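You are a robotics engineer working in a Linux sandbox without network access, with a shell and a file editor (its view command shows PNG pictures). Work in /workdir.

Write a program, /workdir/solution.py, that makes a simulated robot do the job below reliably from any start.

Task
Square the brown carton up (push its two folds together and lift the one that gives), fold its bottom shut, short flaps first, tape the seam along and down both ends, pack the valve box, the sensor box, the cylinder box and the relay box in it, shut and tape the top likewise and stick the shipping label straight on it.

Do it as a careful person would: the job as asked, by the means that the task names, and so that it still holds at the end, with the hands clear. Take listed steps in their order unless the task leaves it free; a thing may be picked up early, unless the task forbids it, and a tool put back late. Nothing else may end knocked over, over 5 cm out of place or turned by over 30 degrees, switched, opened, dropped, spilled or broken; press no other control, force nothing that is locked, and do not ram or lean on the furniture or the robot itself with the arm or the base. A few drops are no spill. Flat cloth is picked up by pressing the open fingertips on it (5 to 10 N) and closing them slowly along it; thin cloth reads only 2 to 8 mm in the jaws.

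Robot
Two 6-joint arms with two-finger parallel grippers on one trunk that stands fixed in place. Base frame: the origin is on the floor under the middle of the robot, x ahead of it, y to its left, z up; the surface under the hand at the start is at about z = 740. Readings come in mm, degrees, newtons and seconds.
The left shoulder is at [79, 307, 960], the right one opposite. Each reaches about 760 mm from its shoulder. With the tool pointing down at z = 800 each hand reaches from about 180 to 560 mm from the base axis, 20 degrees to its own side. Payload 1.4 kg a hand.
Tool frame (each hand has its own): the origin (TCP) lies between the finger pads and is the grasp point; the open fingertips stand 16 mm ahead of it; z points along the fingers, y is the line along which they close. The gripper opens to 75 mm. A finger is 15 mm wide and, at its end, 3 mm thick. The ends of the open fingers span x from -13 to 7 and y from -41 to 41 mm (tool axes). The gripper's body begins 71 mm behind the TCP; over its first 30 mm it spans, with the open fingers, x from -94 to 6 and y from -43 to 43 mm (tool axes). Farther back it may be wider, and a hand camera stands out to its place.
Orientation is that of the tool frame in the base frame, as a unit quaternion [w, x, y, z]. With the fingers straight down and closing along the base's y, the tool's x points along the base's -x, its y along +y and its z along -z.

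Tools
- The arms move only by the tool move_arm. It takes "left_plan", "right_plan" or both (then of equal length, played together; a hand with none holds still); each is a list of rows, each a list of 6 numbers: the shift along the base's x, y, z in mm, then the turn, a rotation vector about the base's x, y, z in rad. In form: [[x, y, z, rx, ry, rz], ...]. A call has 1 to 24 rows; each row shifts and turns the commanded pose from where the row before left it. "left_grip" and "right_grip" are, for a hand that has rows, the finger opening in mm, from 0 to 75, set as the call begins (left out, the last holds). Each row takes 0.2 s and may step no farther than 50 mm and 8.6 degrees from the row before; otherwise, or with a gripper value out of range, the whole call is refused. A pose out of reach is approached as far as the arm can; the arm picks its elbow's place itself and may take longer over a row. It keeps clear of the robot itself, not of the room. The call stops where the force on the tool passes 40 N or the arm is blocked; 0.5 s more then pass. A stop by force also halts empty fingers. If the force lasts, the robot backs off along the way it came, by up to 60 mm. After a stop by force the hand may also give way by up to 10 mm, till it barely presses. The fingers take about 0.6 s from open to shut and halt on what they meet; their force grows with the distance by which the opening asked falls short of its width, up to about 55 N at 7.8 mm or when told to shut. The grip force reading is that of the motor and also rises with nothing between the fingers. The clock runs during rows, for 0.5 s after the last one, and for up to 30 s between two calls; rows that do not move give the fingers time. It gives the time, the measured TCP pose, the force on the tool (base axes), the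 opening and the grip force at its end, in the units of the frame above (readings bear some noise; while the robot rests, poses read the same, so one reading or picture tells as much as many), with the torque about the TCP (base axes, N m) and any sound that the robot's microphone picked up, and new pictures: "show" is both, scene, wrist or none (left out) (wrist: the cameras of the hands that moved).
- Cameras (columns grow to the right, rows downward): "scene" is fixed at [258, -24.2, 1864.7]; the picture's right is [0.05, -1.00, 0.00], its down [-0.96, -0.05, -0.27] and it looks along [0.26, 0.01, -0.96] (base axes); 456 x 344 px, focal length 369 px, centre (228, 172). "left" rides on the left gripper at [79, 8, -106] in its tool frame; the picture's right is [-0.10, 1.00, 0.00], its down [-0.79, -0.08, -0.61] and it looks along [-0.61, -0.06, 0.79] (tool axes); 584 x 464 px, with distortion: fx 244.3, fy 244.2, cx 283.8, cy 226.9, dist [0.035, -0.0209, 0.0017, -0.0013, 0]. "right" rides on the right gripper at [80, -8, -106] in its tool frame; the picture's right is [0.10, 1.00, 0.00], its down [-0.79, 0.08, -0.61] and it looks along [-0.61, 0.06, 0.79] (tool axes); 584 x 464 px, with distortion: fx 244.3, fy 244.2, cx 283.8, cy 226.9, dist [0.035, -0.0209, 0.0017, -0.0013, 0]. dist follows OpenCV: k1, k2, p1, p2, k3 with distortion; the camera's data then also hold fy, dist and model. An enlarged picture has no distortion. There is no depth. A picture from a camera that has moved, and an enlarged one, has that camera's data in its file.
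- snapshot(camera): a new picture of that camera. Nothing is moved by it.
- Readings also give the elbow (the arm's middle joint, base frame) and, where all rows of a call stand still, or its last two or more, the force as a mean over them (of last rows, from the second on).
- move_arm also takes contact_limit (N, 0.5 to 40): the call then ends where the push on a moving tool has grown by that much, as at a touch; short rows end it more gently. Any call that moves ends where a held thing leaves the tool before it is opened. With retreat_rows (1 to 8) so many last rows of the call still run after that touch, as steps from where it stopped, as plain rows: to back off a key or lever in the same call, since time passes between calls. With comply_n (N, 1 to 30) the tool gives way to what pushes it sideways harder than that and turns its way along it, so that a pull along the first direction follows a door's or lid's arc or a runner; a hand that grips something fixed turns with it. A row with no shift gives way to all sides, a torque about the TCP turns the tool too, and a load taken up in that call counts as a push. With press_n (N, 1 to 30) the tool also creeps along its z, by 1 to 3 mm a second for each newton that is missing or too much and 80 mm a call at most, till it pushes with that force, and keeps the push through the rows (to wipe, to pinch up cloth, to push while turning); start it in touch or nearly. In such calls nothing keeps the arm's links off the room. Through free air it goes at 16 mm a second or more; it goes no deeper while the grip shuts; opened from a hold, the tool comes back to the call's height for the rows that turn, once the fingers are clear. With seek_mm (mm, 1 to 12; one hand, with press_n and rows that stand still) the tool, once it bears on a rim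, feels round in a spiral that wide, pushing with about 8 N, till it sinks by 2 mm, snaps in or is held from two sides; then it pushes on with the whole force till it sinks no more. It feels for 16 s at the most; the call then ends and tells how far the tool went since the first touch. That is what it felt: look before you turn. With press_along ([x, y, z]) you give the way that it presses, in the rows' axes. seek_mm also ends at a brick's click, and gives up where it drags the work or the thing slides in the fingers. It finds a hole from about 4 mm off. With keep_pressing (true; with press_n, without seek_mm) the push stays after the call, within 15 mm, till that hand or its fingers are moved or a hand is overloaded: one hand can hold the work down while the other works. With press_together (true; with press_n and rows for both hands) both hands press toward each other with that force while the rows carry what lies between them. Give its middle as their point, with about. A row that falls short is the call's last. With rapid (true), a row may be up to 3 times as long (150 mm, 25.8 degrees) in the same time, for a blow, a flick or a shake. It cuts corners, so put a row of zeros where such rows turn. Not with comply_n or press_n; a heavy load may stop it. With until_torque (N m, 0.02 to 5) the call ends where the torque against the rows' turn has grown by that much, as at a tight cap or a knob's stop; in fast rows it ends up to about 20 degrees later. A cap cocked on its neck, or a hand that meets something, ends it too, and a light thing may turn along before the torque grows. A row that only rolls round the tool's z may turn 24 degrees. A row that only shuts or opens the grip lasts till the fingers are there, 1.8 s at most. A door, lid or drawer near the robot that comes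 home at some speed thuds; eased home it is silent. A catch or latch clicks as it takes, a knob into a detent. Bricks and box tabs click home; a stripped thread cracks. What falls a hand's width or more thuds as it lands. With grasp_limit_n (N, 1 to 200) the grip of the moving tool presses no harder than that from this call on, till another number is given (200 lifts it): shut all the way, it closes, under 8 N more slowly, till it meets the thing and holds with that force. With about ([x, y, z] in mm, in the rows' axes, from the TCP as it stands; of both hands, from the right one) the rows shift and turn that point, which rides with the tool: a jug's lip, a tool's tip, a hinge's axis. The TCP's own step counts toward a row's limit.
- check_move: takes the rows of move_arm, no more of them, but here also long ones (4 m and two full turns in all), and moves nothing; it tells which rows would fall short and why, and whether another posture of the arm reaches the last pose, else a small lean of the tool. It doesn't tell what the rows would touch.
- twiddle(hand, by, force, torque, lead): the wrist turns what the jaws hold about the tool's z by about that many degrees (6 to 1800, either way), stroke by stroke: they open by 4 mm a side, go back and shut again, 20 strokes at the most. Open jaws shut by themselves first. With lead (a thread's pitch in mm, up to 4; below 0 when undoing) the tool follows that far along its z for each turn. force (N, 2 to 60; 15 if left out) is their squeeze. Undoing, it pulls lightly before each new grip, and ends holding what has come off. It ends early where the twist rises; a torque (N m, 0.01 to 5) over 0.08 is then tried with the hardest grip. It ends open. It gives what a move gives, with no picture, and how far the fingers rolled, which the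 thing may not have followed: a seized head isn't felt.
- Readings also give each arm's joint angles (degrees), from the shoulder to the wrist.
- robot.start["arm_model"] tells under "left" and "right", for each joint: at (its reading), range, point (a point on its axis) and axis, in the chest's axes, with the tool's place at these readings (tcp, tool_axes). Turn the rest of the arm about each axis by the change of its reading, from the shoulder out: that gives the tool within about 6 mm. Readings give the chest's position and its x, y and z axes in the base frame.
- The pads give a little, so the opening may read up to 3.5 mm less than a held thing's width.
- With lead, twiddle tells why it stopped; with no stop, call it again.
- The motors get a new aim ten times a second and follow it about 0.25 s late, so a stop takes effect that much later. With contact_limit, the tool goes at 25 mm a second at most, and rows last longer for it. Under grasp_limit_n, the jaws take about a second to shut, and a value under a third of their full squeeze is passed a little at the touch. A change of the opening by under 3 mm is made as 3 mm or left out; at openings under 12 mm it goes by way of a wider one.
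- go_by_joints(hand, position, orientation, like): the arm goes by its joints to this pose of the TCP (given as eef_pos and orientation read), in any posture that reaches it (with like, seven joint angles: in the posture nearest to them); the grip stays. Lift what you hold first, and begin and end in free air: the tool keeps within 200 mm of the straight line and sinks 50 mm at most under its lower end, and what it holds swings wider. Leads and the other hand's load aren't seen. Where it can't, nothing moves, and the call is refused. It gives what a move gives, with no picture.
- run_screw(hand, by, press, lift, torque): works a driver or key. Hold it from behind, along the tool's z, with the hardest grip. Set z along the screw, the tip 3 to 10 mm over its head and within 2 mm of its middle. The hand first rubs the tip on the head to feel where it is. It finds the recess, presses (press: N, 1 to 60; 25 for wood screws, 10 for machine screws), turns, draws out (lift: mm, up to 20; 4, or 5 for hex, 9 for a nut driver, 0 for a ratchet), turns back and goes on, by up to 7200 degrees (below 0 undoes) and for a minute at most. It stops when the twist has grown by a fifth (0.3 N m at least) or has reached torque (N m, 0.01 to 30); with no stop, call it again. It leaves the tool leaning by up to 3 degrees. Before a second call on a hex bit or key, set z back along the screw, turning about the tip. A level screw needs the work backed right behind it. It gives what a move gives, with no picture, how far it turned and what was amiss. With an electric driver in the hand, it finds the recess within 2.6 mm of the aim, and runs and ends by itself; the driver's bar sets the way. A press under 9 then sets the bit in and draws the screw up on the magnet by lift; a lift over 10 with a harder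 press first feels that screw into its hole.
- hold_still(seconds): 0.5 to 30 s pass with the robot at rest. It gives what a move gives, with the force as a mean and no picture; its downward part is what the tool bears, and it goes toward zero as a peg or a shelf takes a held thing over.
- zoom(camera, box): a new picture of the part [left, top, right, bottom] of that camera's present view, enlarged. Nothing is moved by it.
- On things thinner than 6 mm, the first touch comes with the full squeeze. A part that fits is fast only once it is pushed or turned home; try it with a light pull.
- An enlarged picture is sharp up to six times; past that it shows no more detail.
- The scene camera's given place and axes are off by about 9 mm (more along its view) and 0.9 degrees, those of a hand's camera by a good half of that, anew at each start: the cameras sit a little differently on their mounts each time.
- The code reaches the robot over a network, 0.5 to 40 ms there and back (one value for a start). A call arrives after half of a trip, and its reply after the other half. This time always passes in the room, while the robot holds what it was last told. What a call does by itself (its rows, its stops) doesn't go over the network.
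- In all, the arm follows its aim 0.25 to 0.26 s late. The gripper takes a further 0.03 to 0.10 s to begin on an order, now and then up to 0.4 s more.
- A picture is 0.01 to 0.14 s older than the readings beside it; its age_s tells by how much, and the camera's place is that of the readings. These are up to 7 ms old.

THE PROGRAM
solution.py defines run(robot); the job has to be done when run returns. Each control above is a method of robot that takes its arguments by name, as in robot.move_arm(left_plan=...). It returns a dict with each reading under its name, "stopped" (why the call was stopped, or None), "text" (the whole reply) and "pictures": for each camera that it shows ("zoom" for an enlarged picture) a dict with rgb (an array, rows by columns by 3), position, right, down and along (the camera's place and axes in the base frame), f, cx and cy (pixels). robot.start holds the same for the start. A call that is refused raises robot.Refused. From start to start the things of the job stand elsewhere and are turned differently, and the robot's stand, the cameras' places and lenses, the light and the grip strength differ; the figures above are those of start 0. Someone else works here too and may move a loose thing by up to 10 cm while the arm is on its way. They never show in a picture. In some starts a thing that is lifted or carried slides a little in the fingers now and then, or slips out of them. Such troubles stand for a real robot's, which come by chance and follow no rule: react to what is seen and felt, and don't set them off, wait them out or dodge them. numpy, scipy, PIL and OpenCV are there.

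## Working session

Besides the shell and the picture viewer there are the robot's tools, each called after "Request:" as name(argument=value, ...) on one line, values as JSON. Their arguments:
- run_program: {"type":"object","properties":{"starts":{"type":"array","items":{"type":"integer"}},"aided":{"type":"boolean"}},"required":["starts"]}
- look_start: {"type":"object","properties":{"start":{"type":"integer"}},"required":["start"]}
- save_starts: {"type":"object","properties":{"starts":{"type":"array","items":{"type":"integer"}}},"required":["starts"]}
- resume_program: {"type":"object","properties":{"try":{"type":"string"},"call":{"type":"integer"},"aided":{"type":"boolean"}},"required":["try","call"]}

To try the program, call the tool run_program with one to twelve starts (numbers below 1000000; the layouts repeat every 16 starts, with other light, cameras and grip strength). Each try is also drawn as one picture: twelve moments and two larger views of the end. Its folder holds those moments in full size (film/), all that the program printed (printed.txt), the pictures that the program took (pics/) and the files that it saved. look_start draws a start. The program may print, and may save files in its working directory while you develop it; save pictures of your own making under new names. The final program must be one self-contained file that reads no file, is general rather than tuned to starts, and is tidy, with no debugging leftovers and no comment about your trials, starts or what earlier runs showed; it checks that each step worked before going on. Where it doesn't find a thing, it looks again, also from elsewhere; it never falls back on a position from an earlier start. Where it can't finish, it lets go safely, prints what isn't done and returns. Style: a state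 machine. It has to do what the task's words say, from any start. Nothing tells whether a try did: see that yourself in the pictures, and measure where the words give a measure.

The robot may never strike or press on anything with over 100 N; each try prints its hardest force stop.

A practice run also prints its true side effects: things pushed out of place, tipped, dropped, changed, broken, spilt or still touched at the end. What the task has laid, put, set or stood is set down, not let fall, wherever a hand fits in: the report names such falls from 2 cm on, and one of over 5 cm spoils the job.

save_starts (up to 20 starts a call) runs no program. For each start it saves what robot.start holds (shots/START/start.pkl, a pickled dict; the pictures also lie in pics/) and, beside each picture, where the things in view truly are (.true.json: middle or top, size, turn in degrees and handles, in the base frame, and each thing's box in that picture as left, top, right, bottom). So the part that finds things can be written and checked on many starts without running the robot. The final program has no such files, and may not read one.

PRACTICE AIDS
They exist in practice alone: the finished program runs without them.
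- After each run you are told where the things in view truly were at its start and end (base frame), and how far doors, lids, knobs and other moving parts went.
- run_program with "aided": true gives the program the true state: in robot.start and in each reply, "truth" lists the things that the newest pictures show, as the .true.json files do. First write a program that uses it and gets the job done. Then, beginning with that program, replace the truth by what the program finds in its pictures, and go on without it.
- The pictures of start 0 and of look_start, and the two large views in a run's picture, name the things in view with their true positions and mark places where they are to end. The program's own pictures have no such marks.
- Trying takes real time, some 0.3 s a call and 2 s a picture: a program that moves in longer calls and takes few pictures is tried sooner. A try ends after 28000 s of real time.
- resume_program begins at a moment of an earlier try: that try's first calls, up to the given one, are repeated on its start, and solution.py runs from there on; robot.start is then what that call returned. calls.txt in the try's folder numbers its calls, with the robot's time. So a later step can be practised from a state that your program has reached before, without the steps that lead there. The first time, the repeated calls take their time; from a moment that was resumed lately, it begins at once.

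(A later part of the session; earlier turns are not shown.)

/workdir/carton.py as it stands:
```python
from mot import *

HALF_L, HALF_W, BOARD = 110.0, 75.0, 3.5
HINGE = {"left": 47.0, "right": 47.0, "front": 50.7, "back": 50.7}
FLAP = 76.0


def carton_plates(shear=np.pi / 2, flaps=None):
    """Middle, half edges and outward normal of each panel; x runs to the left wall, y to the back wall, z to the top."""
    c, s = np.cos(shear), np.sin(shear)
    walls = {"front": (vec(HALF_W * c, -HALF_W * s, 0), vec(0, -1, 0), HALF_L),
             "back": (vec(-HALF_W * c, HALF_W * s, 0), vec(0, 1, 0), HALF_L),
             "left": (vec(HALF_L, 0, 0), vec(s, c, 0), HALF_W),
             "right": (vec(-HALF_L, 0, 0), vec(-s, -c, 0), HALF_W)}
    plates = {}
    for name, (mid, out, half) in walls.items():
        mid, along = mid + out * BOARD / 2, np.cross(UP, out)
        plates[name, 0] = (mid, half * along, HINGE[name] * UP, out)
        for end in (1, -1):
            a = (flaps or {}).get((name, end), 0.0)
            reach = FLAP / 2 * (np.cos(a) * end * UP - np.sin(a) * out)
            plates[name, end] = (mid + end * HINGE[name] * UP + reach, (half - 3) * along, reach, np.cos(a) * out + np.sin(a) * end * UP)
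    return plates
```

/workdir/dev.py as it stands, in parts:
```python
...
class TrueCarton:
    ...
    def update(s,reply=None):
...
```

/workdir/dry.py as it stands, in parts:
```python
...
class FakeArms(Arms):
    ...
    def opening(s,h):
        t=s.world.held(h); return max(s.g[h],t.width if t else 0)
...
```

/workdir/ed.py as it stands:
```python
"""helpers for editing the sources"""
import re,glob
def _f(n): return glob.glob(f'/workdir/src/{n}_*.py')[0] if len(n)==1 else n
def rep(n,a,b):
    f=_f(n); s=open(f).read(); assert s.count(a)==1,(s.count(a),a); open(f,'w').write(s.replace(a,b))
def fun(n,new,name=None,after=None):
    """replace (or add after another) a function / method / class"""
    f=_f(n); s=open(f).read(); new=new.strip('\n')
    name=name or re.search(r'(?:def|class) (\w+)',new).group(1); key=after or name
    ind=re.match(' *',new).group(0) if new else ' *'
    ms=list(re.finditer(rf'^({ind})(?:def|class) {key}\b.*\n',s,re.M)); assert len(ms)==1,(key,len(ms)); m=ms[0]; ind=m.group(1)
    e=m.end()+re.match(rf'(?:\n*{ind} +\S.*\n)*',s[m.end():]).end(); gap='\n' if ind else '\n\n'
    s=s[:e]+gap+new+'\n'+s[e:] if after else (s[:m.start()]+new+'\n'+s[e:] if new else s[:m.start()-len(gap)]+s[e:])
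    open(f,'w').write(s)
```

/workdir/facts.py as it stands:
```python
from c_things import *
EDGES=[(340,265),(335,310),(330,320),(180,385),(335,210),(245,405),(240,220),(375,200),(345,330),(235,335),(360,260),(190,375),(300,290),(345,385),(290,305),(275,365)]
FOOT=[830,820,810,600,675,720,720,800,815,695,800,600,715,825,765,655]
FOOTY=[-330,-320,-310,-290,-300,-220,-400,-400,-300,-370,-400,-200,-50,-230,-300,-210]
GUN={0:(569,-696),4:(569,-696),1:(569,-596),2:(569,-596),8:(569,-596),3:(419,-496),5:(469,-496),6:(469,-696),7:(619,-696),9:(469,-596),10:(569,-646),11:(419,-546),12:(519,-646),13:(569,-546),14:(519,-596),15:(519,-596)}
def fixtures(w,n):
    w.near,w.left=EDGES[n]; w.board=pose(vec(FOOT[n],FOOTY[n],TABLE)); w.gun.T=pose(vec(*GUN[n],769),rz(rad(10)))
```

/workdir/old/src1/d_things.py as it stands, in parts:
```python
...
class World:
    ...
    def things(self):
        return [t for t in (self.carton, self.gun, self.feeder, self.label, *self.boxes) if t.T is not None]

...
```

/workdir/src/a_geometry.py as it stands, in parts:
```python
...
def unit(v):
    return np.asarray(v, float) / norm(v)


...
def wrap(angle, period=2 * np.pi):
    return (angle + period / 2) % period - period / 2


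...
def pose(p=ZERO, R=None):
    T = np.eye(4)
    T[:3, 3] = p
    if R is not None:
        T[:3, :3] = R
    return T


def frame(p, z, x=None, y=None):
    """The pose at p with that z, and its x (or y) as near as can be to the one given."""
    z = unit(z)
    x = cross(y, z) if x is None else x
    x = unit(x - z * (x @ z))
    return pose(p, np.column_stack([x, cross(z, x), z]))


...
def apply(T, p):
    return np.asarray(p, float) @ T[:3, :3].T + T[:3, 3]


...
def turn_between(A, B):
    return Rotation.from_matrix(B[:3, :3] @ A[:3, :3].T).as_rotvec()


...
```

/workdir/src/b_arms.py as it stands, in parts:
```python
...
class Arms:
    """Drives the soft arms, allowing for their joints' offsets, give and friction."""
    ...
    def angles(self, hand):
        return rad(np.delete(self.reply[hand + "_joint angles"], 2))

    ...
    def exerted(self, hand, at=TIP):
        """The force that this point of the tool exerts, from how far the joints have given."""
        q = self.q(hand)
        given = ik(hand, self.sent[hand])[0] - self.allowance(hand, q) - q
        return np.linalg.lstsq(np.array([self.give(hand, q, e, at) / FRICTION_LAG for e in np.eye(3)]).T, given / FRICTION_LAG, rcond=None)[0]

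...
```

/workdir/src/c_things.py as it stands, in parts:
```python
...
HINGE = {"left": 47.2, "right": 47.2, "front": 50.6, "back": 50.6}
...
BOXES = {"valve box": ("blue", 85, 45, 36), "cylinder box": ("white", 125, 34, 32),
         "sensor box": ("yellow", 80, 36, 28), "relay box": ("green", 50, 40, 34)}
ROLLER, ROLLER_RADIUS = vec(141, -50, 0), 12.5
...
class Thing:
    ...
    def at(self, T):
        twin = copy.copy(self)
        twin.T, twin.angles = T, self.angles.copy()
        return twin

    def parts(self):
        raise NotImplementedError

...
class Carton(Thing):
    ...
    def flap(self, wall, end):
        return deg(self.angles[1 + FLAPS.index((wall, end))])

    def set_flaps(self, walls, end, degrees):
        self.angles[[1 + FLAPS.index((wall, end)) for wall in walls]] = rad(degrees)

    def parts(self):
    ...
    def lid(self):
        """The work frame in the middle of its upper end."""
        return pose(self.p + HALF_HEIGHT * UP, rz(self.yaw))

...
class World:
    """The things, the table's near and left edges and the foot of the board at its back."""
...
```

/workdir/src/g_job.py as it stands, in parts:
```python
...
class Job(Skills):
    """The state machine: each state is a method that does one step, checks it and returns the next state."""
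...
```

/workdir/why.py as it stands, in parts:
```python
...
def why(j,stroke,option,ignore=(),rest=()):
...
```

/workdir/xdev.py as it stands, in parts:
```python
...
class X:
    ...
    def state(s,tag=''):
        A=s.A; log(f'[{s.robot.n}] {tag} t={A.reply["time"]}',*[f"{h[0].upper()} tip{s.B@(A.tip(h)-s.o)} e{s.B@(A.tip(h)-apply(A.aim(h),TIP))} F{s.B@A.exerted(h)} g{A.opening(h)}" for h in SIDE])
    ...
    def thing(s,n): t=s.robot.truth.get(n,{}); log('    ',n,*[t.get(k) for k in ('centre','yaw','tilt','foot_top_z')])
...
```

```bash
cd /workdir; cat dev.py | cut -c1-260; sed -n 1,64p xdev.py | cut -c1-240; head -c 600 runs/048_start5/calls.txt; python3 - <<'EOF'
import pickle
r,t=pickle.load(open('/workdir/runs/049_start0/rec.pkl','rb'))
print([(x['tag'],x['camera']) for x in r]); print(r[2]['reply'].keys()); print({k:v for k,v in r[2]['pic'].items() if k!='rgb'}); print(t['brown carton']); print(t.keys()); print(t.get('red tape gun'))
EOF
```

```text
import numpy as np, pickle, time, os
from PIL import Image
from mot import *
np.set_printoptions(precision=1,suppress=True,linewidth=200)
_log=open('log.txt','a',buffering=1)
def log(*a): print(*a,file=_log)
class Spy:
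    """wraps robot: counts calls, logs stops and sounds"""
    def __init__(s,robot):
        s.r=robot; s.start=robot.start; s.Refused=robot.Refused; s.n=0; s.truth={}
        s.take(robot.start)
    def take(s,r):
        if r.get('truth'): s.last=r
        for t in r.get('truth',[]) or []: s.truth[t['name']]=t
    def __getattr__(s,name):
        f=getattr(s.r,name)
        def g(**k):
            r=f(**k); s.n+=1; s.take(r)
            std=('taken','time','left_','right_','chest','left joints allow','right joints allow','stops so far')
            ex=[l for l in r['text'].split('\n') if not l.startswith(std) and 'times; it has' not in l and l.strip()]
            if ex: log(f'   [{s.n}] {name}:',' | '.join(ex))
            return r
        return g
def project(pic,P):
    d=np.asarray(P,float)-pic['position']
    z=d@pic['along']
    return np.stack([pic['cx']+pic['f']*(d@pic['right'])/z, pic['cy']+pic['f']*(d@pic['down'])/z],-1)
def zoom_at(robot,cam,P,size,camera='scene'):
    u,v=project(cam,P); H,W=cam['rgb'].shape[:2]
    w=min(W,size*cam['f']/((np.asarray(P)-cam['position'])@cam['along'])); h=w*H/W
    u=np.clip(u,w/2,W-w/2); v=np.clip(v,h/2,H-h/2)
    return robot.zoom(camera=camera,box=[int(round(x)) for x in (u-w/2,v-h/2,u+w/2,v+h/2)])['pictures']['zoom']
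def state(A,tag=''):
    log(f'[{A.robot.n}] {tag} t={A.reply["time"]}',*[f"{h[0].upper()} p{A.now[h][:3,3]} e{A.now[h][:3,3]-A.aim[h][:3,3]} F{A.force[h]} g{A.gap[h]}" for h in SIDE])
def carton_state(robot):
    T=robot.truth; c=T.get('brown carton',{})
    s=f"   carton {c.get('centre')} yaw {c.get('yaw')} tilt {c.get('tilt')} |"
    for n,t in sorted(T.items()):
        if 'now' in t and abs(t['now'])>1.5 and 'back wall' not in n: s+=' '+''.join(w[0] for w in n.split()[2:])+f"={t['now']:.0f}"
    log(s)
def joints(A,h):
    J=jacobian(h,A.q[h]); tau=J.T@np.r_[A.force[h],A.torque[h]]
    log('      ',h,'dq',np.degrees(A.q[h]-ik(h,A.aim[h])[0]).round(2).tolist(),'tau',tau.round(2).tolist())
K=vec(80,80,80,10,10,10)
def loaded(h,T,F,at=vec(0,0,16)):
    q=ik(h,T)[0]; W=np.r_[F,np.cross(T[:3,:3]@at/1000,F)]
    return fk(h,q+jacobian(h,q).T@W/K)
def tip(p,z,**k):
    return tool(p-16*unit(z),z,**k)
def tipnow(A,h): return apply(A.now[h],vec(0,0,16))
import glob
class DevArms(Arms):
    """remembers the commanded poses per call so that a resumed run knows them"""
    def __init__(s,robot):
        s.hist={}
        Arms.__init__(s,robot)
        key=s.key(robot.start)
        if robot.start.get('time',0)>0:
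            best=None
            for f in sorted(glob.glob('/workdir/runs/*/aims.pkl'),key=os.path.getmtime)[::-1][:40]:
                for k,a in load_all(f):
                    d=np.abs(np.array(k)-key).sum()
                    if best is None or d<best[0]: best=(d,a,f)
                if best and best[0]<0.01: break
            if best and best[0]<8: log('resumed',best[0],best[2]); s.aim=best[1]
        s.out=open('aims.pkl','wb')
    def key(s,r): return np.r_[r['time']*10,r['left_eef_pos'],r['right_eef_pos']]
    def play(s,paths,*a,**k):
        for h,p in paths.items():
            for T in p:
                q,m=ik(h,T)
                if m<-0.02 and m<ik(h,s.aim[h])[1]-.02: raise ValueError(f'{h} cannot reach {T[:3,3]} z {T[:3,2]} q {np.degrees(q)}')
        ok=Arms.play(s,paths,*a,**k); s.dump(); return ok
    def dump(s):
        pickle.dump((s.key(s.reply),dict(s.aim)),s.out); s.out.flush()
    def wait(s,t):
        s.read(s.robot.hold_still(seconds=t)); s.dump()
def load_all(f):
    out=[]
    with open(f,'rb') as h:
        while True:
            try: out.append(pickle.load(h))
            except Exception: return out
FRICTION=vec(.6,.9,.9,.12,.1,.1)
def torques(h,q,loads):
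    """joint torques with which the tool exerts forces F at base points P"""
    p=fk(h,q)[:3,3]; W=np.zeros(6)
    for F,P in loads: W+=np.r_[F,np.cross((P-p)/1000,F)]
    return jacobian(h,q).T@W
def pushing(h,T,*loads):
    q=ik(h,T)[0]
    return fk(h,q+torques(h,q,loads)/K)
def exerted(A,h,P,*known):
    q=A.q[h]; tau=K*(ik(h,A.aim[h])[0]-q)-torques(h,q,known)
    M=np.array([torques(h,q,[(e,P)]) for e in np.eye(3)]).T
    return np.linalg.lstsq(M/FRICTION[:,None],tau/FRICTION,rcond=None)[0]
ROLLER=vec(141,-50,0)
def gun_pose(p,d,th):
    x=-(np.cos(th)*d+np.sin(th)*UP)
    return tool(p,np.cross(UP,d),x=x)@pose(-ROLLER)
def hold(a,x=-62): return tool(vec(x,-17,-4),vec(np.sin(a),0,-np.cos(a)),x=vec(1,0,0))
from plan import *
from scipy.optimize import least_squares
class TrueCarton:
    def __init__(s,robot): s.robot=robot; s.T=None; s.shear=np.radians(2); s.flaps={}; s.fresh=set()
    def key(s,n):
        w=n.split()[2:]
        return ('front',0) if not w else (w[0],{'wall':0,'top':1,'bottom':-1}[w[1]])
    def update(s,reply=None):
        reply=reply or s.robot.last
        ts=[t for t in reply['truth'] if t['name'].startswith('brown carton')]
        pts=[]; s.fresh=set(); ang=None; shear=None
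        for t in ts:
            if 'inside' in t['name']: pts.append((None,vec(*t['top']))); continue
            k=s.key(t['name']); pts.append((k,vec(*t['centre']))); s.fresh.add(k)
            if k[1]: s.flaps[k]=np.radians(t['now'])
            elif k[0]!='front': shear=np.radians(180-t['now'] if k[0]=='back' else t['now'])
        def fit(sh):
            P=carton_plates(sh,s.flaps)
            M=np.array([P[k][0] if k else P['front',0][0]+vec(0,76.7,-45) for k,_ in pts]); W=np.array([p for _,p in pts])
            R=Rotation.align_vectors(W-W.mean(0),M-M.mean(0))[0].as_matrix(); T=pose(W.mean(0)-R@M.mean(0),R)
            return np.sqrt(((apply(T,M)-W)**2).sum(1).mean()),sh,T
        if len(pts)<3: log('   few truth',len(pts)); return s
        s.err,s.shear,s.T=fit(shear) if shear is not None else min((fit(a) for a in np.radians(np.arange(2,179))),key=lambda r:r[0]+.01*abs(r[1]-s.shear))
        if hasattr(s,'room'): true_room(s.room,s.robot,s)
        return s
    def plate(s,*k):
        m,a,b,n=carton_plates(s.shear,s.flaps)[k]; R=s.T[:3,:3]
        return apply(s.T,m),R@a,R@b,R@n
    def say(s,tag=''):
        s.update(); R=s.T[:3,:3]
        f=' '.join(f"{k[0][0]}{'t' if k[1]>0 else 'b'}{'=' if k in s.fresh else '~'}{np.degrees(a):.0f}" for k,a in sorted(s.flaps.items(),key=lambda x:(x[0][1],x[0][0])) if abs(a)>.03)
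        log(f"[{s.robot.n}] {tag} carton {s.T[:3,3].round(0)} yaw {np.degrees(np.arctan2(R[1,0],R[0,0])):.0f} cant {np.degrees(np.arcsin(R[2,0])):.0f} roll {np.degrees(np.arctan2(R[2,1],R[2,2])):.0f} shear {np.degrees(s.shear):.0f} {f}"+(f' err {s.err:.1f}' if
        return s

def true_room(room,robot,C=None):
    for n,t in robot.truth.items():
        if n.endswith(' box') or n=='label feeder':
            room.put(n,pose(t['centre'],rz(rad(t['yaw']))),vec(*t['size'])/2)
    if C: room.put_carton(C.T,C.shear,C.flaps)
def setup(robot):
    robot=Spy(robot); A=DevArms(robot); cam=robot.snapshot(camera='scene')['pictures']['scene']
    C=TrueCarton(robot).say(); room=Room(); true_room(room,robot,C); M=Mover(A,room)
    C.room=room
    return robot,A,cam,C,room,M
GUN_BALLS=np.array([[37,9.5,0,58],[141,-50,14,14],[141,-50,-14,14],[129,-23,14,12],[129,-23,-14,12],[105,-25,0,25]]+[[x,-17,0,19] for x in (-140,-115,-90)],float)
class GunTest:
    def __init__(s,robot):
        s.robot,s.A,s.cam,s.C,s.room,s.M=setup(robot); s.H=hold(rad(15)); s.frame(); s.err=vec(0,0,0)
    def frame(s):
        C=s.C; s.d=unit(C.T[:3,0]*vec(1,1,0)); s.n=np.cross(UP,s.d); s.o=C.T[:3,3]+52.5*UP; s.B=np.array([s.d,s.n,UP])
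    def held(s): s.room.held['right']=np.column_stack([apply(inv(s.H),GUN_BALLS[:,:3]),GUN_BALLS[:,3]])
    def P(s,*p): return s.o+vec(*p)@s.B
    def cmd(s,p,th,F=(0,0,0)):
        p=s.P(*p)-s.err; Gp=gun_pose(p,s.d,rad(th))
        return pushing('right',Gp@s.H,(3.6*UP,apply(Gp,vec(15,0,0))),(vec(*F)@s.B,p))
    def rep(s,tag):
        A=s.A; Gn=A.now['right']@inv(s.H); p=apply(Gn,ROLLER); F=exerted(A,'right',p,(3.6*UP,apply(Gn,vec(15,0,0)))); t=s.robot.truth['red tape gun']
        s.C.say(tag)
        log('     roller',s.B@(p+s.err-s.o),'F',s.B@F,'th',np.degrees(np.arcsin(-Gn[2,0])).round(1),'gunerr',s.B@(vec(*t['centre'])-Gn[:3,3]),'Ltip',s.B@(tipnow(A,'left')-s.o),'LF',s.B@exerted(A,'left',tipnow(A,'left')))
        new=set(s.robot.truth)-getattr(s,'names',set(s.robot.truth)); s.names=set(s.robot.truth)
        for k in new: log('NEW',s.robot.truth[k])
    def shot(s,p=(0,0,0),size=420): zoom_at(s.robot,s.cam,s.P(*p),size)
    def left(s,p,t,F=(0,0,0)):
        return loaded('left',tip(s.P(*p),-np.sin(rad(t))*s.d-np.cos(rad(t))*UP,x=s.d),vec(*F)@s.B)
def true_roller(g):
    t=g.robot.truth['red tape gun']; c=vec(*t['centre']); Gn=g.A.now['right']@inv(g.H)
    if not t.get('handles'): return apply(Gn,ROLLER)+c-Gn[:3,3]
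    u=unit(vec(*t['handles'][0])-c); z=unit(Gn[:3,2]-u*(u@Gn[:3,2])); x=rot(z,-np.arctan2(-17,-94))@u
    return c+141*x-50*np.cross(z,x)
def g_now(g):
    Gn=g.A.now['right']@inv(g.H); p=apply(Gn,ROLLER)
    return g.B@(p+g.err-g.o),g.B@exerted(g.A,'right',p,(3.6*UP,apply(Gn,vec(15,0,0))))
def g_go(g,p,th,F,tag=''):
    g.A.move({'right':g.cmd(p,th,F)},mm=8,deg=3); q,f=g_now(g); g.C.update()
    log(f'[{g.robot.n}]{tag} to',vec(*p),round(th),vec(*F),'read',q,'F',f,'true',g.B@(true_roller(g)-g.o),'carton',(g.B@(g.C.T[:3,3]+52.5*UP-g.o)).round(0),[round(np.degrees(g.C.flaps[w,-1])) for w in ('front','back')])
    return q,f
"""throw-away experiment support on the new motion layer, with truth"""
import sys; sys.path[:0]=['/workdir/src','/workdir']
import dev as D
from dev import log, Spy, TrueCarton, zoom_at, load_all, carton_plates, GUN_BALLS
import glob, os, pickle, time
from c_room import *
def key(r): return np.r_[r['time']*10,r['left_eef_pos'],r['right_eef_pos']]
class XArms(Arms):
    def __init__(s,robot):
        Arms.__init__(s,robot)
        if robot.start.get('time',0)>0:
            best=None
            for f in sorted(glob.glob('/workdir/runs/*/aims.pkl'),key=os.path.getmtime)[::-1][:40]:
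                for k,a in load_all(f):
                    d=np.abs(np.array(k)-key(robot.start)).sum()
                    if best is None or d<best[0]: best=(d,a,f)
            if best and best[0]<8: log('resumed',best[0],best[2]); s.sent=best[1]
            else: log('NOT RESUMED')
        s.out=open('aims.pkl','wb')
    def play(s,*a,**k):
        try: Arms.play(s,*a,**k)
        finally: pickle.dump((key(s.reply),dict(s.sent)),s.out); s.out.flush()
ROLLER=vec(141,-50,0)
def hold(a,x=-62): return frame(vec(x,-17,-4),vec(np.sin(a),0,-np.cos(a)),x=vec(1,0,0))
def gun_pose(p,d,th): return frame(p,cross(UP,d),x=-toward(d,UP,th))@pose(-ROLLER)
class X:
    def __init__(s,robot):
        s.robot=Spy(robot); s.A=XArms(s.robot); s.cam=s.robot.snapshot(camera='scene')['pictures']['scene']
        s.C=TrueCarton(s.robot).say(); s.M=Mover(s.A,s.blocks); s.H=hold(rad(15)); s.err=ZERO; s.frame()
    def blocks(s):
        B=[('table',pose((700,0,TABLE-100)),vec(500,1500,100)),('chest',pose((0,0,680)),vec(155,450,200))]
        for n,t in s.robot.truth.items():
            if n.endswith(' box') or n=='label feeder': B.append((n,pose(t['centre'],rz(rad(t['yaw']))),vec(*t['size'])/2))
        for (w,e),(m,a,b,n) in carton_plates(s.C.shear,s.C.flaps).items():
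            B.append((f'carton {w} {e}',s.C.T@frame(m,n,x=a),vec(norm(a),norm(b),1.75)))
        return B
    def frame(s):
        C=s.C; s.d=level(C.T[:3,0]); s.n=cross(UP,s.d); s.c=C.T[:3,3].copy(); s.o=s.c+52.5*UP; s.B=np.array([s.d,s.n,UP]); return s.d,s.n
    def P(s,*p): return s.o+vec(*p)@s.B
    def shot(s,p=(0,0,0),size=450): zoom_at(s.robot,s.cam,s.P(*p),size)
    def state(s,tag=''):
        A=s.A; log(f'[{s.robot.n}] {tag} t={A.reply["time"]}',*[f"{h[0].upper()} tip{s.B@(A.tip(h)-s.o)} e{s.B@(A.tip(h)-apply(A.aim(h),TIP))} F{s.B@A.exerted(h)} g{A.opening(h)}" for h in SIDE])
    def gun_held(s):
        s.M.held['right']=np.column_stack([apply(inv(s.H),GUN_BALLS[:,:3]),GUN_BALLS[:,3]]); s.A.weight['right']=(4.2,apply(inv(s.H),vec(15,0,0))); s.at=apply(inv(s.H),ROLLER)
    def G(s,p,th,F=(0,0,0)): return Push(gun_pose(s.P(*p)-s.err,s.d,th)@s.H,vec(*F)@s.B,s.at)
    def true_roller(s):
        t=s.robot.truth['red tape gun']; c=vec(*t['centre']); Gn=s.A.now('right')@inv(s.H)
        if not t.get('handles'): return apply(Gn,ROLLER)+c-Gn[:3,3]
        u=unit(vec(*t['handles'][0])-c); z=unit(Gn[:3,2]-u*(u@Gn[:3,2])); x=rot(-z*np.arctan2(-17,-94))@u
        return c+141*x-50*cross(z,x)
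    def measure(s): s.err=s.true_roller()-apply(s.A.now('right'),s.at); log('   err',s.B@s.err)
    def gun(s,tag=''):
        s.C.update(); q=s.B@(apply(s.A.now('right'),s.at)+s.err-s.o)
        log(f'[{s.robot.n}] {tag} goal',s.B@(apply(s.A.aim('right'),s.at)+s.err-s.o),'read',q,'true',s.B@(s.true_roller()-s.o),'F',s.B@s.A.exerted('right',s.at),'carton',(s.B@(s.C.T[:3,3]-s.c)).round(0))
        return q
    def thing(s,n): t=s.robot.truth.get(n,{}); log('    ',n,*[t.get(k) for k in ('centre','yaw','tilt','foot_top_z')])
CAM=frame(vec(80,-8,-106),vec(-.61,.06,.79),x=vec(.1,1,0))
def look(x,h,P,dirs,dist=200,size=None):
    def mk(v,a):
        v=unit(v); return {h:[frame(P-dist*v,v,x=vec(np.cos(a),np.sin(a),.01))@pose(R=rx(-.42))@inv(CAM)]}
    o=x.M.best([(5*k,v,a) for k,v in enumerate(dirs) for a in np.arange(0,6.28,.3)],mk,opening=75,beside=OTHER[h],need=10)
    if o is None: return log('no look')
    x.M.travel({h:mk(*o)[h][0]},{h:75}); p=x.robot.snapshot(camera=h)['pictures'][h]
    if size: zoom_at(x.robot,p,P,size,h)
1 2.1 s move_arm
2 3.1 s move_arm
3 4.8 s move_arm
4 5.9 s move_arm
5 6.8 s move_arm
6 7.7 s move_arm
7 8.7 s move_arm
8 9.6 s move_arm
9 10.5 s move_arm
10 11.4 s move_arm
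11 13.7 s move_arm
12 15.2 s move_arm
13 16.4 s move_arm
14 17.5 s move_arm
15 18.8 s move_arm
16 20.6 s move_arm
17 22.2 s move_arm
18 23.3 s move_arm
19 23.3 s snapshot
20 25.4 s move_arm
21 26.4 s move_arm
22 27.6 s move_arm
23 29.1 s move_arm
24 30.2 s move_arm
25 30.2 s zoom
26 31.9 s move_arm
27 34.1 s move_arm
28 36.6 s hold_still
29 37.5 s move_arm
30 39.0 s move_arm
31 39.0 s snapshot
32 41.1 s move_arm
33 46.5 s m[('start', 'scene'), ('start', 'right'), ('start', 'left'), ('park', 'scene'), ('park', 'left'), ('park', 'right'), ('park', 'zoom'), ('park', 'zoom')]
dict_keys(['stopped', 'text', 'time', 'left_eef_pos', 'left_orientation', 'left_wrist_force', 'left_ft_torque', 'left_opening', 'left_finger_force', 'left_joint angles', 'left_elbow', 'right_eef_pos', 'right_orientation', 'right_wrist_force', 'right_ft_torque', 'right_opening', 'right_finger_force', 'right_joint angles', 'right_elbow', 'chest position', 'chest axes', 'arm_model'])
{'position': array([ 216.8,  417.6, 1108.1]), 'right': array([0.0964, 0.9953, 0.0141]), 'down': array([ 0.7955, -0.0856,  0.6   ]), 'along': array([ 0.5983, -0.0465, -0.7999]), 'f': 244.3, 'cx': 283.8, 'cy': 226.9, 'fy': 244.2, 'dist': array([ 0.035 , -0.0209,  0.0017, -0.0013,  0.    ]), 'model': 'radial', 'age_s': 0.04}
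{'name': 'brown carton', 'centre': [520.0, -255.0, 742.0], 'size': [220.0, 101.0, 4.0], 'yaw': -90.0, 'tilt': 0, 'foot_top_z': [740.0, 743.0]}
dict_keys(['brown carton', 'valve box', 'brown carton inside', 'sensor box', 'cylinder box', 'relay box', 'shipping label', 'brown carton left bottom flap', 'brown carton front bottom flap', 'brown carton left wall', 'brown carton back bottom flap', 'brown carton back wall', 'brown carton left top flap', 'brown carton front top flap', 'brown carton back top flap', 'brown carton right bottom flap'])
None
```

```bash
cd /workdir; python3 - <<'EOF'
import pickle,cv2,numpy as np,glob
ims=[]
for n in (0,3,4,6,7,8,9,10,11,12,13,15):
    r,t=pickle.load(open(f'/workdir/runs/049_start{n}/rec.pkl','rb'))
    x=r[3]; im=cv2.imdecode(np.frombuffer(x['pic']['rgb'],np.uint8),1)[...,::-1].copy(); cv2.putText(im,str(n),(5,25),0,.8,(0,255,255),2); ims.append(im)
    print(n,im.shape,x['pic']['position'],x['pic']['along'],x['pic']['f'],cv2.imdecode(np.frombuffer(r[6]['pic']['rgb'],np.uint8),1).shape,r[6]['pic']['f'])
cv2.imwrite('v/a.png',np.vstack([np.hstack(ims[i:i+4]) for i in (0,4,8)]))
EOF
```

```text
0 (344, 456, 3) [ 258.   -24.2 1864.7] [ 0.2649  0.0137 -0.9642] 369.2 (344, 456, 3) 872.2
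3 (344, 456, 3) [ 189.6  -19.2 1831.5] [ 0.1469 -0.0166 -0.989 ] 390.2 (344, 456, 3) 831.4
4 (344, 456, 3) [ 200.2 -360.  1849.4] [ 0.2069  0.2166 -0.9541] 413.8 (344, 456, 3) 842.4
6 (344, 456, 3) [ 184.7 -200.5 1890.1] [ 0.2157  0.0601 -0.9746] 348.7 (344, 456, 3) 882.1
7 (344, 456, 3) [ 429.1 -765.9 1722. ] [ 0.1655  0.5063 -0.8463] 429.7 (344, 456, 3) 799.0
8 (344, 456, 3) [ 293.9  201.8 1845.5] [ 0.1976 -0.3226 -0.9257] 367.6 (344, 456, 3) 926.2
9 (344, 456, 3) [ -44.5 -138.4 2101.1] [ 0.3799 -0.0359 -0.9243] 472.6 (344, 456, 3) 1110.8
10 (344, 456, 3) [ 359.2  144.6 1899.4] [ 0.0991 -0.3084 -0.9461] 374.6 (344, 456, 3) 947.5
11 (344, 456, 3) [ 119.4  -44.8 1753.1] [ 0.3131  0.0255 -0.9494] 446.4 (344, 456, 3) 801.4Traceback (most recent call last):
  File "<stdin>", line 6, in <module>
IndexError: list index out of range
```

View /workdir/v/a.png

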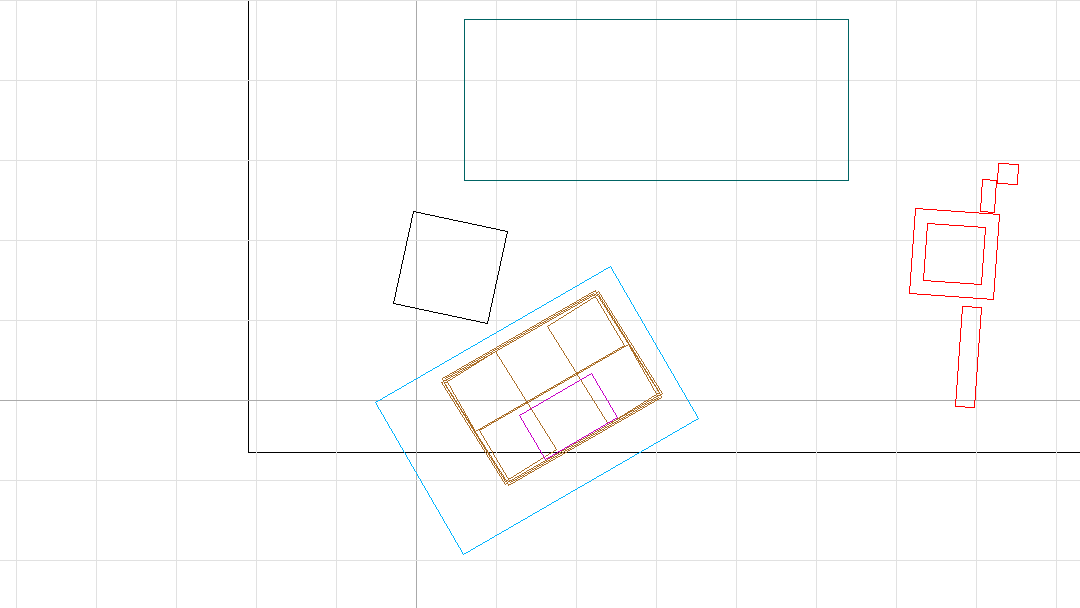

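```bash
cd /workdir; python3 - <<'EOF'
import pickle,cv2,numpy as np,glob
ims=[]
for n in (0,3,4,6,7,8,9,10,11,12,13,15):
    r,t=pickle.load(open(f'/workdir/runs/049_start{n}/rec.pkl','rb'))
    x=r[3]; im=cv2.imdecode(np.frombuffer(x['pic']['rgb'],np.uint8),1)[...,::-1].copy(); cv2.putText(im,str(n),(5,25),0,.8,(0,255,255),2); ims.append(im)
    if n>11: print(n,x['pic']['position'],x['pic']['along'],x['pic']['f'])
cv2.imwrite('v/a.png',np.vstack([np.hstack(ims[i:i+4]) for i in (0,4,8)]))
EOF
```

```text
12 [  -60.4 -1267.2  1991.8] [ 0.3617  0.6475 -0.6708] 472.6
13 [ 309.1  128.  1845.4] [ 0.1309 -0.1912 -0.9728] 326.4
15 [  31.4  110.3 2150.5] [ 0.2783 -0.0959 -0.9557] 472.6
```

View /workdir/v/a.png

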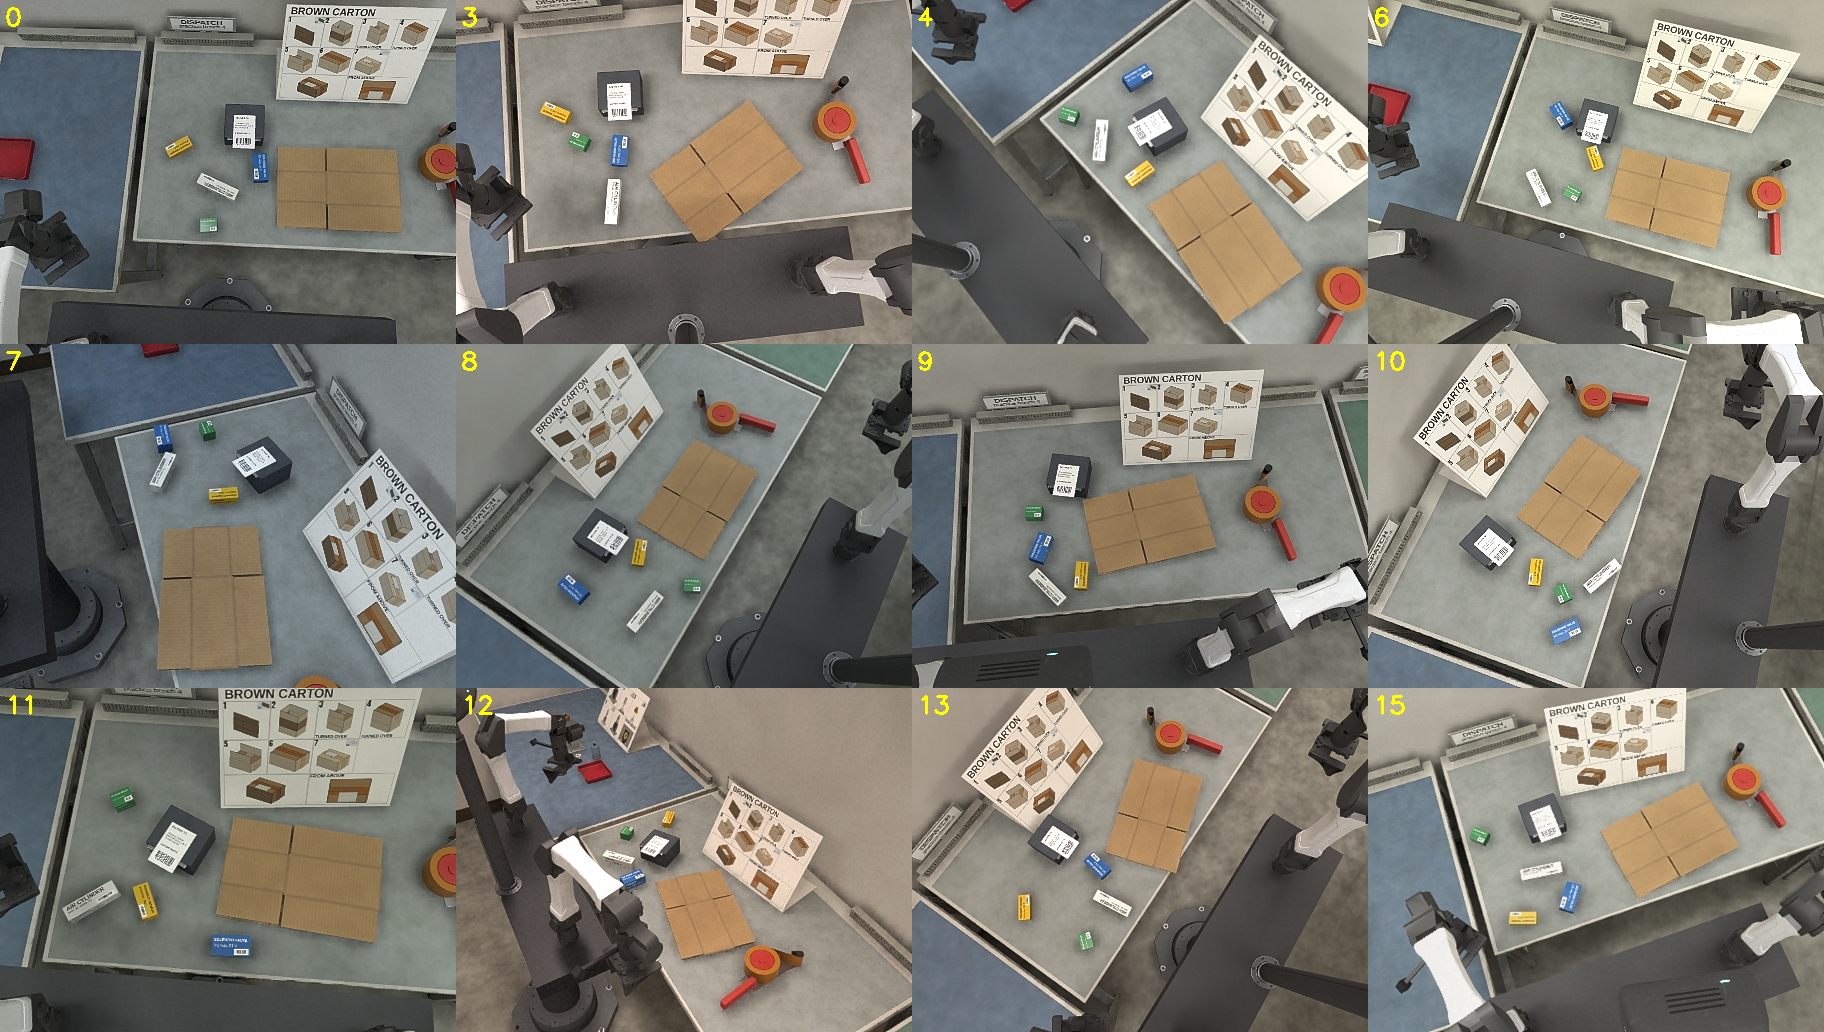

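```bash
cd /workdir; export OMP_NUM_THREADS=1 OPENBLAS_NUM_THREADS=1; mkdir -p old/dev1; mv dev.py xdev.py exp1.py k0.py s1.py mot.py plan.py carton.py kin.py old/dev1/; python3 - <<'EOF'
import pickle
r,t=pickle.load(open('/workdir/runs/049_start3/rec.pkl','rb'))
for k in t:
    if 'flap' not in k or 'left bottom' in k: print(t[k])
print(r[3]['reply']['text'][:1500])
EOF
grep -h "\] move_arm" runs/0[3-5]*/log.txt | sed 's/.*move_arm: //' | sed 's/[0-9.-]\+/N/g' | sort | uniq -c | sort -rn | head -12 | cut -c1-260
```

```text
{'name': 'brown carton', 'centre': [312.0, -94.0, 742.0], 'size': [220.0, 101.0, 4.0], 'yaw': -59.0, 'tilt': 0, 'foot_top_z': [740.0, 743.0]}
{'name': 'valve box', 'centre': [440.0, 136.0, 758.0], 'size': [85.0, 45.0, 36.0], 'yaw': -11.0, 'tilt': 0, 'foot_top_z': [740.0, 776.0]}
{'name': 'brown carton inside', 'top': [274.0, -116.0, 818.0], 'size': [208.0, 138.0], 'yaw': -59.0}
{'name': 'sensor box', 'centre': [572.0, 311.0, 754.0], 'size': [80.0, 36.0, 28.0], 'yaw': 60.0, 'tilt': 0, 'foot_top_z': [740.0, 768.0]}
{'name': 'cylinder box', 'centre': [297.0, 167.0, 756.0], 'size': [125.0, 34.0, 32.0], 'yaw': 171.0, 'tilt': 0, 'foot_top_z': [740.0, 772.0]}
{'name': 'relay box', 'centre': [479.0, 249.0, 757.0], 'size': [50.0, 40.0, 34.0], 'yaw': 60.0, 'tilt': 0, 'foot_top_z': [740.0, 774.0]}
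{'name': 'shipping label', 'centre': [566.0, 118.0, 815.0], 'size': [64.0, 104.0, 0.0], 'yaw': -93.0, 'tilt': 0, 'foot_top_z': [814.0, 816.0]}
{'name': 'brown carton left wall', 'centre': [294.0, -63.0, 748.0], 'moves': 'turns', 'axis': [-0.86, -0.51, 0.0], 'pivot': [332.0, -128.0, 749.0], 'now': 2.0, 'shut_open': [90.0, 0.0]}
{'name': 'brown carton left bottom flap', 'centre': [221.0, -106.0, 748.0], 'handles': [[208.0, -142.0, 749.0]], 'moves': 'turns', 'axis': [0.51, -0.86, 0.03], 'pivot': [254.0, -87.0, 748.0], 'now': 0.0, 'shut_open': [90.0, 0.0]}
{'name': 'brown carton back wall', 'centre': [388.0, -223.0, 751.0], 'moves': 'turns', 'axis': [-0.86, -0.51, 0.0], 'pivot': [444.0, -317.0, 749.0], 'now': 178.0, 'shut_open': [90.0, 0.0]}
{'name': 'label feeder', 'centre': [597.0, 117.0, 777.0], 'size': [120.0, 118.0, 75.0], 'yaw': -93.0, 'tilt': 0, 'foot_top_z': [740.0, 815.0]}
{'name': 'red tape gun', 'centre': [419.0, -496.0, 769.0], 'size': [307.0, 125.0, 58.0], 'yaw': 10.0, 'tilt': 0, 'foot_top_z': [740.0, 798.0], 'handles': [[330.0, -529.0, 769.0]]}
time: 3.0
left_eef_pos: [268.8, 400.3, 980.3]
left_orientation: [-0.005, 0.441, 0.897, 0.001]
left_wrist_force: [3.8, 0.7, 1.5]
left_ft_torque: [0.03, 0.08, 0.04]
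left_opening: 75.0
left_finger_force: 0.1
left_joint angles: [-15.2, -5.7, 0.0, 110.1, 75.9, 90.5, -67.6]
left_elbow: [54.0, 298.0, 1223.1]
right_eef_pos: [108.2, -599.1, 978.1]
right_orientation: [-0.008, -0.05, 0.999, 0.003]
right_wrist_force: [2.6, -5.5, 1.5]
right_ft_torque: [-0.05, 0.0, -0.07]
right_opening: 75.0
right_finger_force: 0.2
right_joint angles: [-72.3, 8.4, 0.0, 96.1, 76.0, 90.8, -78.0]
right_elbow: [78.0, -355.9, 1220.8]
left joints allow a turn about the tool's z of: [40.0, -200.0]
right joints allow a turn about the tool's z of: [210.0, -30.0]
chest position: [-0.0, 0.0, 959.9]
chest axes: [[1.0, 0.0, 0.0], [0.0, 1.0, 0.0], [0.0, 0.0, 1.0]]
     18 heard: rip
      4 stopped in row N (left hand): the arm was blocked (hand on something outside); the commanded pose is now the measured one
      4 heard: snap
      1 left hand out of reach, approached as far as the arm can: row N (row N: the arm would meet the other arm; short by N mm and N degrees)
      1 heard: snap, rip
      1 heard: rip, rip
```

```bash
cd /workdir; export OMP_NUM_THREADS=1 OPENBLAS_NUM_THREADS=1; cat > truth.py <<'EOF'
"""things from the practice truth"""
import sys; sys.path.insert(0,'/workdir/src')
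from e_strokes import *
np.set_printoptions(precision=1,suppress=True,linewidth=220)
def true_carton(truth,prior):
    c=prior.at(prior.T); pts=[]; shear=None
    for n,t in truth.items():
        if not n.startswith('brown carton'): continue
        w=n.split()[2:]
        if w==['inside']: pts.append((None,t['top'])); continue
        wall,end=('front',0) if not w else (w[0],{'wall':0,'top':1,'bottom':-1}[w[1]])
        pts.append((f'{wall} flap {end}' if end else f'{wall} wall',t['centre']))
        if end: c.set_flaps([wall],end,t['now'])
        elif wall!='front': shear=rad(180-t['now'] if wall=='back' else t['now'])
    if len(pts)<3: return None
    def fit(a):
        c.angles[0]=a; P={p.name:p.pose[:3,3] for p in c.parts()}
        M=np.array([P[k] if k else P['front wall']+vec(0,76.7,-45) for k,_ in pts]); W=np.array([p for _,p in pts])
        R=Rotation.align_vectors(W-W.mean(0),M-M.mean(0))[0].as_matrix(); T=pose(W.mean(0)-R@M.mean(0),R)
        return np.sqrt(((apply(T,M)-W)**2).sum(1).mean())+.01*abs(a-prior.angles[0]),a,T
    _,c.angles[0],c.T=fit(shear) if shear is not None else min(map(fit,rad(np.arange(2,179,2))),key=lambda r:r[0])
    return c
def true_thing(truth,thing):
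    """a twin of the thing at its true pose, or None"""
    if thing.name=='carton': return true_carton(truth,thing)
    t=truth.get({'tape gun':'red tape gun','label':'shipping label','feeder':'label feeder'}.get(thing.name,thing.name))
    if not t: return None
    c=vec(*t['centre']); yaw=rad(t['yaw']+(90 if thing.name in('label','feeder') else 0))
    if thing.name=='tape gun' and (thing.hand or t['tilt']>5):
        if not t.get('handles'): return thing.at(pose(c,thing.T[:3,:3]))
        u=unit(vec(*t['handles'][0])-c); z=unit(thing.T[:3,2]-u*(u@thing.T[:3,2]))
        return thing.at(frame(c,z,x=rot(-z*np.arctan2(-17,-94))@u))
    if thing.name in BOXES and thing.T is not None: yaw=thing.yaw+wrap(yaw-thing.yaw,np.pi)
    return thing.at(pose(c,rz(wrap(yaw-thing.yaw))@thing.T[:3,:3] if thing.hand else rz(yaw)))
def say(t):
    if t is None or t.T is None: return '?'
    R=t.T[:3,:3]; s=f'({t.p[0]:.0f},{t.p[1]:.0f},{t.p[2]:.0f}) y{deg(t.yaw):.0f}'
    if t.name=='carton': s+=f' roll{deg(np.arctan2(R[2,1],R[2,2])):.0f} sq{t.squareness:.0f} '+' '.join(f"{w[0]}{'t' if e>0 else 'b'}{t.flap(w,e):.0f}" for e in (-1,1) for w in HINGE if abs(t.flap(w,e))>2)
    return s
def wrong(t,u):
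    """how far t is off u"""
    if u is None or t.T is None: return '?'
    return f'{t.p-u.p} {deg(turn_between(u.T,t.T))}'
EOF
cat > harness.py <<'EOF'
"""dev harness: logging, recording, resuming"""
import sys,os,pickle,time,glob,traceback,io; sys.path[:0]=['/workdir/src','/workdir']
import g_job as J
from g_job import *
from truth import *
import facts
_log=None
def log(*a,**k):
    global _log
    _log=_log or open('log.txt','a',buffering=1); print(*a,file=_log)
STD=('taken','time','left_','right_','chest','left joints allow','right joints allow','stops so far')
class Spy:
    def __init__(s,robot):
        s.r=robot; s.start=robot.start; s.Refused=robot.Refused; s.n=0; s.truth={}; s.ever={}; s.job=None; s.npic=0; s.rec=open('rec.pkl','wb'); s.take(robot.start)
    def take(s,r):
        if r.get('truth'): s.truth={t['name']:t for t in r['truth']}; s.ever.update(s.truth); s.since={**getattr(s,'since',{}),**s.truth}
    def __getattr__(s,name):
        if name.startswith('__') or name=='since': raise AttributeError(name)
        f=getattr(s.r,name)
        def g(**k):
            r=f(**k); s.n+=1
            if name not in ('zoom','snapshot'): s.since={}
            s.take(r)
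            ex=[l for l in r['text'].split('\n') if not l.startswith(STD) and 'times; it has' not in l and l.strip()]
            if ex: log(f'   [{s.n}] !{name}:',' | '.join(ex))
            for c,p in (r.get('pictures') or {}).items():
                s.npic+=1; s.dump('pic',dict(call=name,args=k,key=c,pic={**p,'rgb':cv2.imencode('.png',p['rgb'])[1].tobytes()}))
            return r
        return g
    def dump(s,kind,d): pickle.dump((kind,s.n,d),s.rec); s.rec.flush()
class LogArms(Arms):
    def play(s,paths,*a,**k):
        try: Arms.play(s,paths,*a,**k)
        finally:
            f=sys._getframe(1)
            while f.f_code.co_name in('move','drive','travel','go','roll'): f=f.f_back
            w=s.robot.job.world; c=true_carton(s.robot.truth,w.carton) if s.robot.truth else None; t=say(c); same=t==getattr(s,'_t','?'); s._t=t
            x=''
            if w.gun.hand and c and 'red tape gun' in s.robot.truth and 'right' in paths:
                g=w.gun.at(s.now('right')@w.gun.grasp); L=inv(c.lid()); x=f' roller goal{apply(inv(w.carton.lid())@s.aim("right")@w.gun.grasp,ROLLER).round()} true{apply(L@true_thing(s.robot.truth,g).T,ROLLER).round()}'
            log(f'   [{s.robot.n}] {f.f_code.co_name} t{s.reply["time"]:.0f}',*[f"{h[0].upper()} lag{s.lag(h).round()} F{s.exerted(h,s.goal[h].at).round()} g{s.opening(h)}" for h in paths],x,'' if same else '| '+t)
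def zoom_at(robot,cam,P,size,camera='scene'):
    d=P-cam['position']; z=d@cam['along']; u,v=cam['cx']+cam['f']*(d@cam['right'])/z,cam['cy']+cam['f']*(d@cam['down'])/z; H,W=cam['rgb'].shape[:2]
    w=min(W,size*cam['f']/z); h=w*H/W; u=np.clip(u,w/2,W-w/2); v=np.clip(v,h/2,H-h/2)
    return robot.zoom(camera=camera,box=[int(round(x)) for x in (u-w/2,v-h/2,u+w/2,v+h/2)])['pictures']['zoom']
class TruthEyes:
    def __init__(s,robot,arms,world):
        s.robot,s.arms,s.world=robot,arms,world; s.cam=robot.start['pictures']['scene']
        L=pickle.load(open('/workdir/layouts.pkl','rb')); n=min(range(16),key=lambda n:sum(norm(vec(*L[n][b]['centre'])-robot.ever[b]['centre']) for b in BOXES if b in robot.ever)); facts.fixtures(world,n)
    def find_table(s): pass
    def taped(s): return True
    def look(s,things,hands=(),reach=0):
        for t in s.world.things:
            if t.hand: t.T=s.arms.now(t.hand)@t.grasp
        if len(things)>3: s.robot.snapshot(camera='scene')
        else: zoom_at(s.robot,s.cam,things[0].p,620 if things[0].name=='carton' else 450)
        for h in hands: s.robot.snapshot(camera=h)
        for t in things:
            u=true_thing(s.robot.since,t) or (true_thing(s.robot.ever,t) if t.T is None else None)
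            if u is None: continue
            t.T,t.angles=u.T,u.angles
            if t.hand: t.grasp=inv(s.arms.now(t.hand))@t.T
        w=s.world
        if w.feeder.T is None: w.feeder.T=w.label.T@pose(vec(31,0,-37.6))
        return []
class P(pickle.Pickler):
    def persistent_id(s,o): return 'robot' if isinstance(o,Spy) else None
def freeze(o): b=io.BytesIO(); P(b).dump(o); return b.getvalue()
def thaw(b,robot):
    u=pickle.Unpickler(io.BytesIO(b)); u.persistent_load=lambda i:robot; return u.load()
def records(f):
    with open(f,'rb') as h:
        while True:
            try: yield pickle.load(h)
            except Exception: return
def watch(E):
    look=E.look
    def logged(s,things,hands=(),*a,**k):
        R=s.robot; things=list(things); t0=time.process_time(); R.dump('look',dict(job=freeze(R.job),things=[t.name for t in things],hands=list(hands),a=a,k=k,state=R.job.state.__name__))
        out=look(s,things,hands,*a,**k); R.dump('seen',dict(truth=R.since))
        log(f'   [{R.n}] look',''.join(h[0] for h in hands),f'cpu{time.process_time()-t0:.1f}',*[f'{t.name} {say(t)}'+(' MISSING' if t in out else '')+(f' err {wrong(t,true_thing(R.since,t))}' if R.since and E is not TruthEyes and t.T is not None else '')+';' for t in things])
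        return out
    E.look=logged
class Stop(Exception): pass
def play(robot,truth_eyes=False,resume=None,until=None,mishaps=99,then=None,first=None):
    """resume=(try, call); until=(state name, end)"""
    R=Spy(robot); E=TruthEyes if truth_eyes else J.Eyes; watch(E); t0=time.time()
    def said(*a): log('!!',*a); print(*a)
    J.print=said
    def wrap_state(name,f):
        def g(s):
            R.dump('state',dict(job=freeze(s),state=name)); log(f'== [{R.n}] {name} t{s.arms.reply["time"]:.0f} wall{time.time()-t0:.0f} pics{R.npic}')
            if until in((name,s.end),name) or sum(s.mishaps.values())-m0>=mishaps: raise Stop
            return f(s)
        g.__name__=name; return g
    import inspect,re
    for name in set(re.findall(r'self\.(\w+)(?: if .* else self\.\w+)?$',''.join(l for l in inspect.getsourcelines(Job)[0] if ' return ' in l),re.M))|{'survey','turn_over'}:
        if callable(getattr(Job,name,None)): setattr(Job,name,wrap_state(name,getattr(Job,name)))
    if resume:
        d=[d for kind,n,d in records(glob.glob(f'/workdir/runs/{resume[0]}*/rec.pkl')[0]) if kind=='state' and n==resume[1]][0]
        job=thaw(d['job'],R); R.n=resume[1]
    else:
        arms,world=LogArms(R),World(); job=Job(arms,world,E(R,arms,world))
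    R.job=job; m0=sum(job.mishaps.values())
    try:
        if first: first(job)
        job.run()
    except Stop:
        if then: then(job)
    except Exception: log(traceback.format_exc()); print('CRASH')
    log(f'== [{R.n}] end t{job.arms.reply["time"]:.0f} wall{time.time()-t0:.0f} pics{R.npic}')
EOF
cat > solution.py <<'EOF'
import sys; sys.path.insert(0,'/workdir')
from harness import play
def run(robot): play(robot,truth_eyes=True,mishaps=4)
EOF
python3 -c "import harness"
```

```text
(no output)
```

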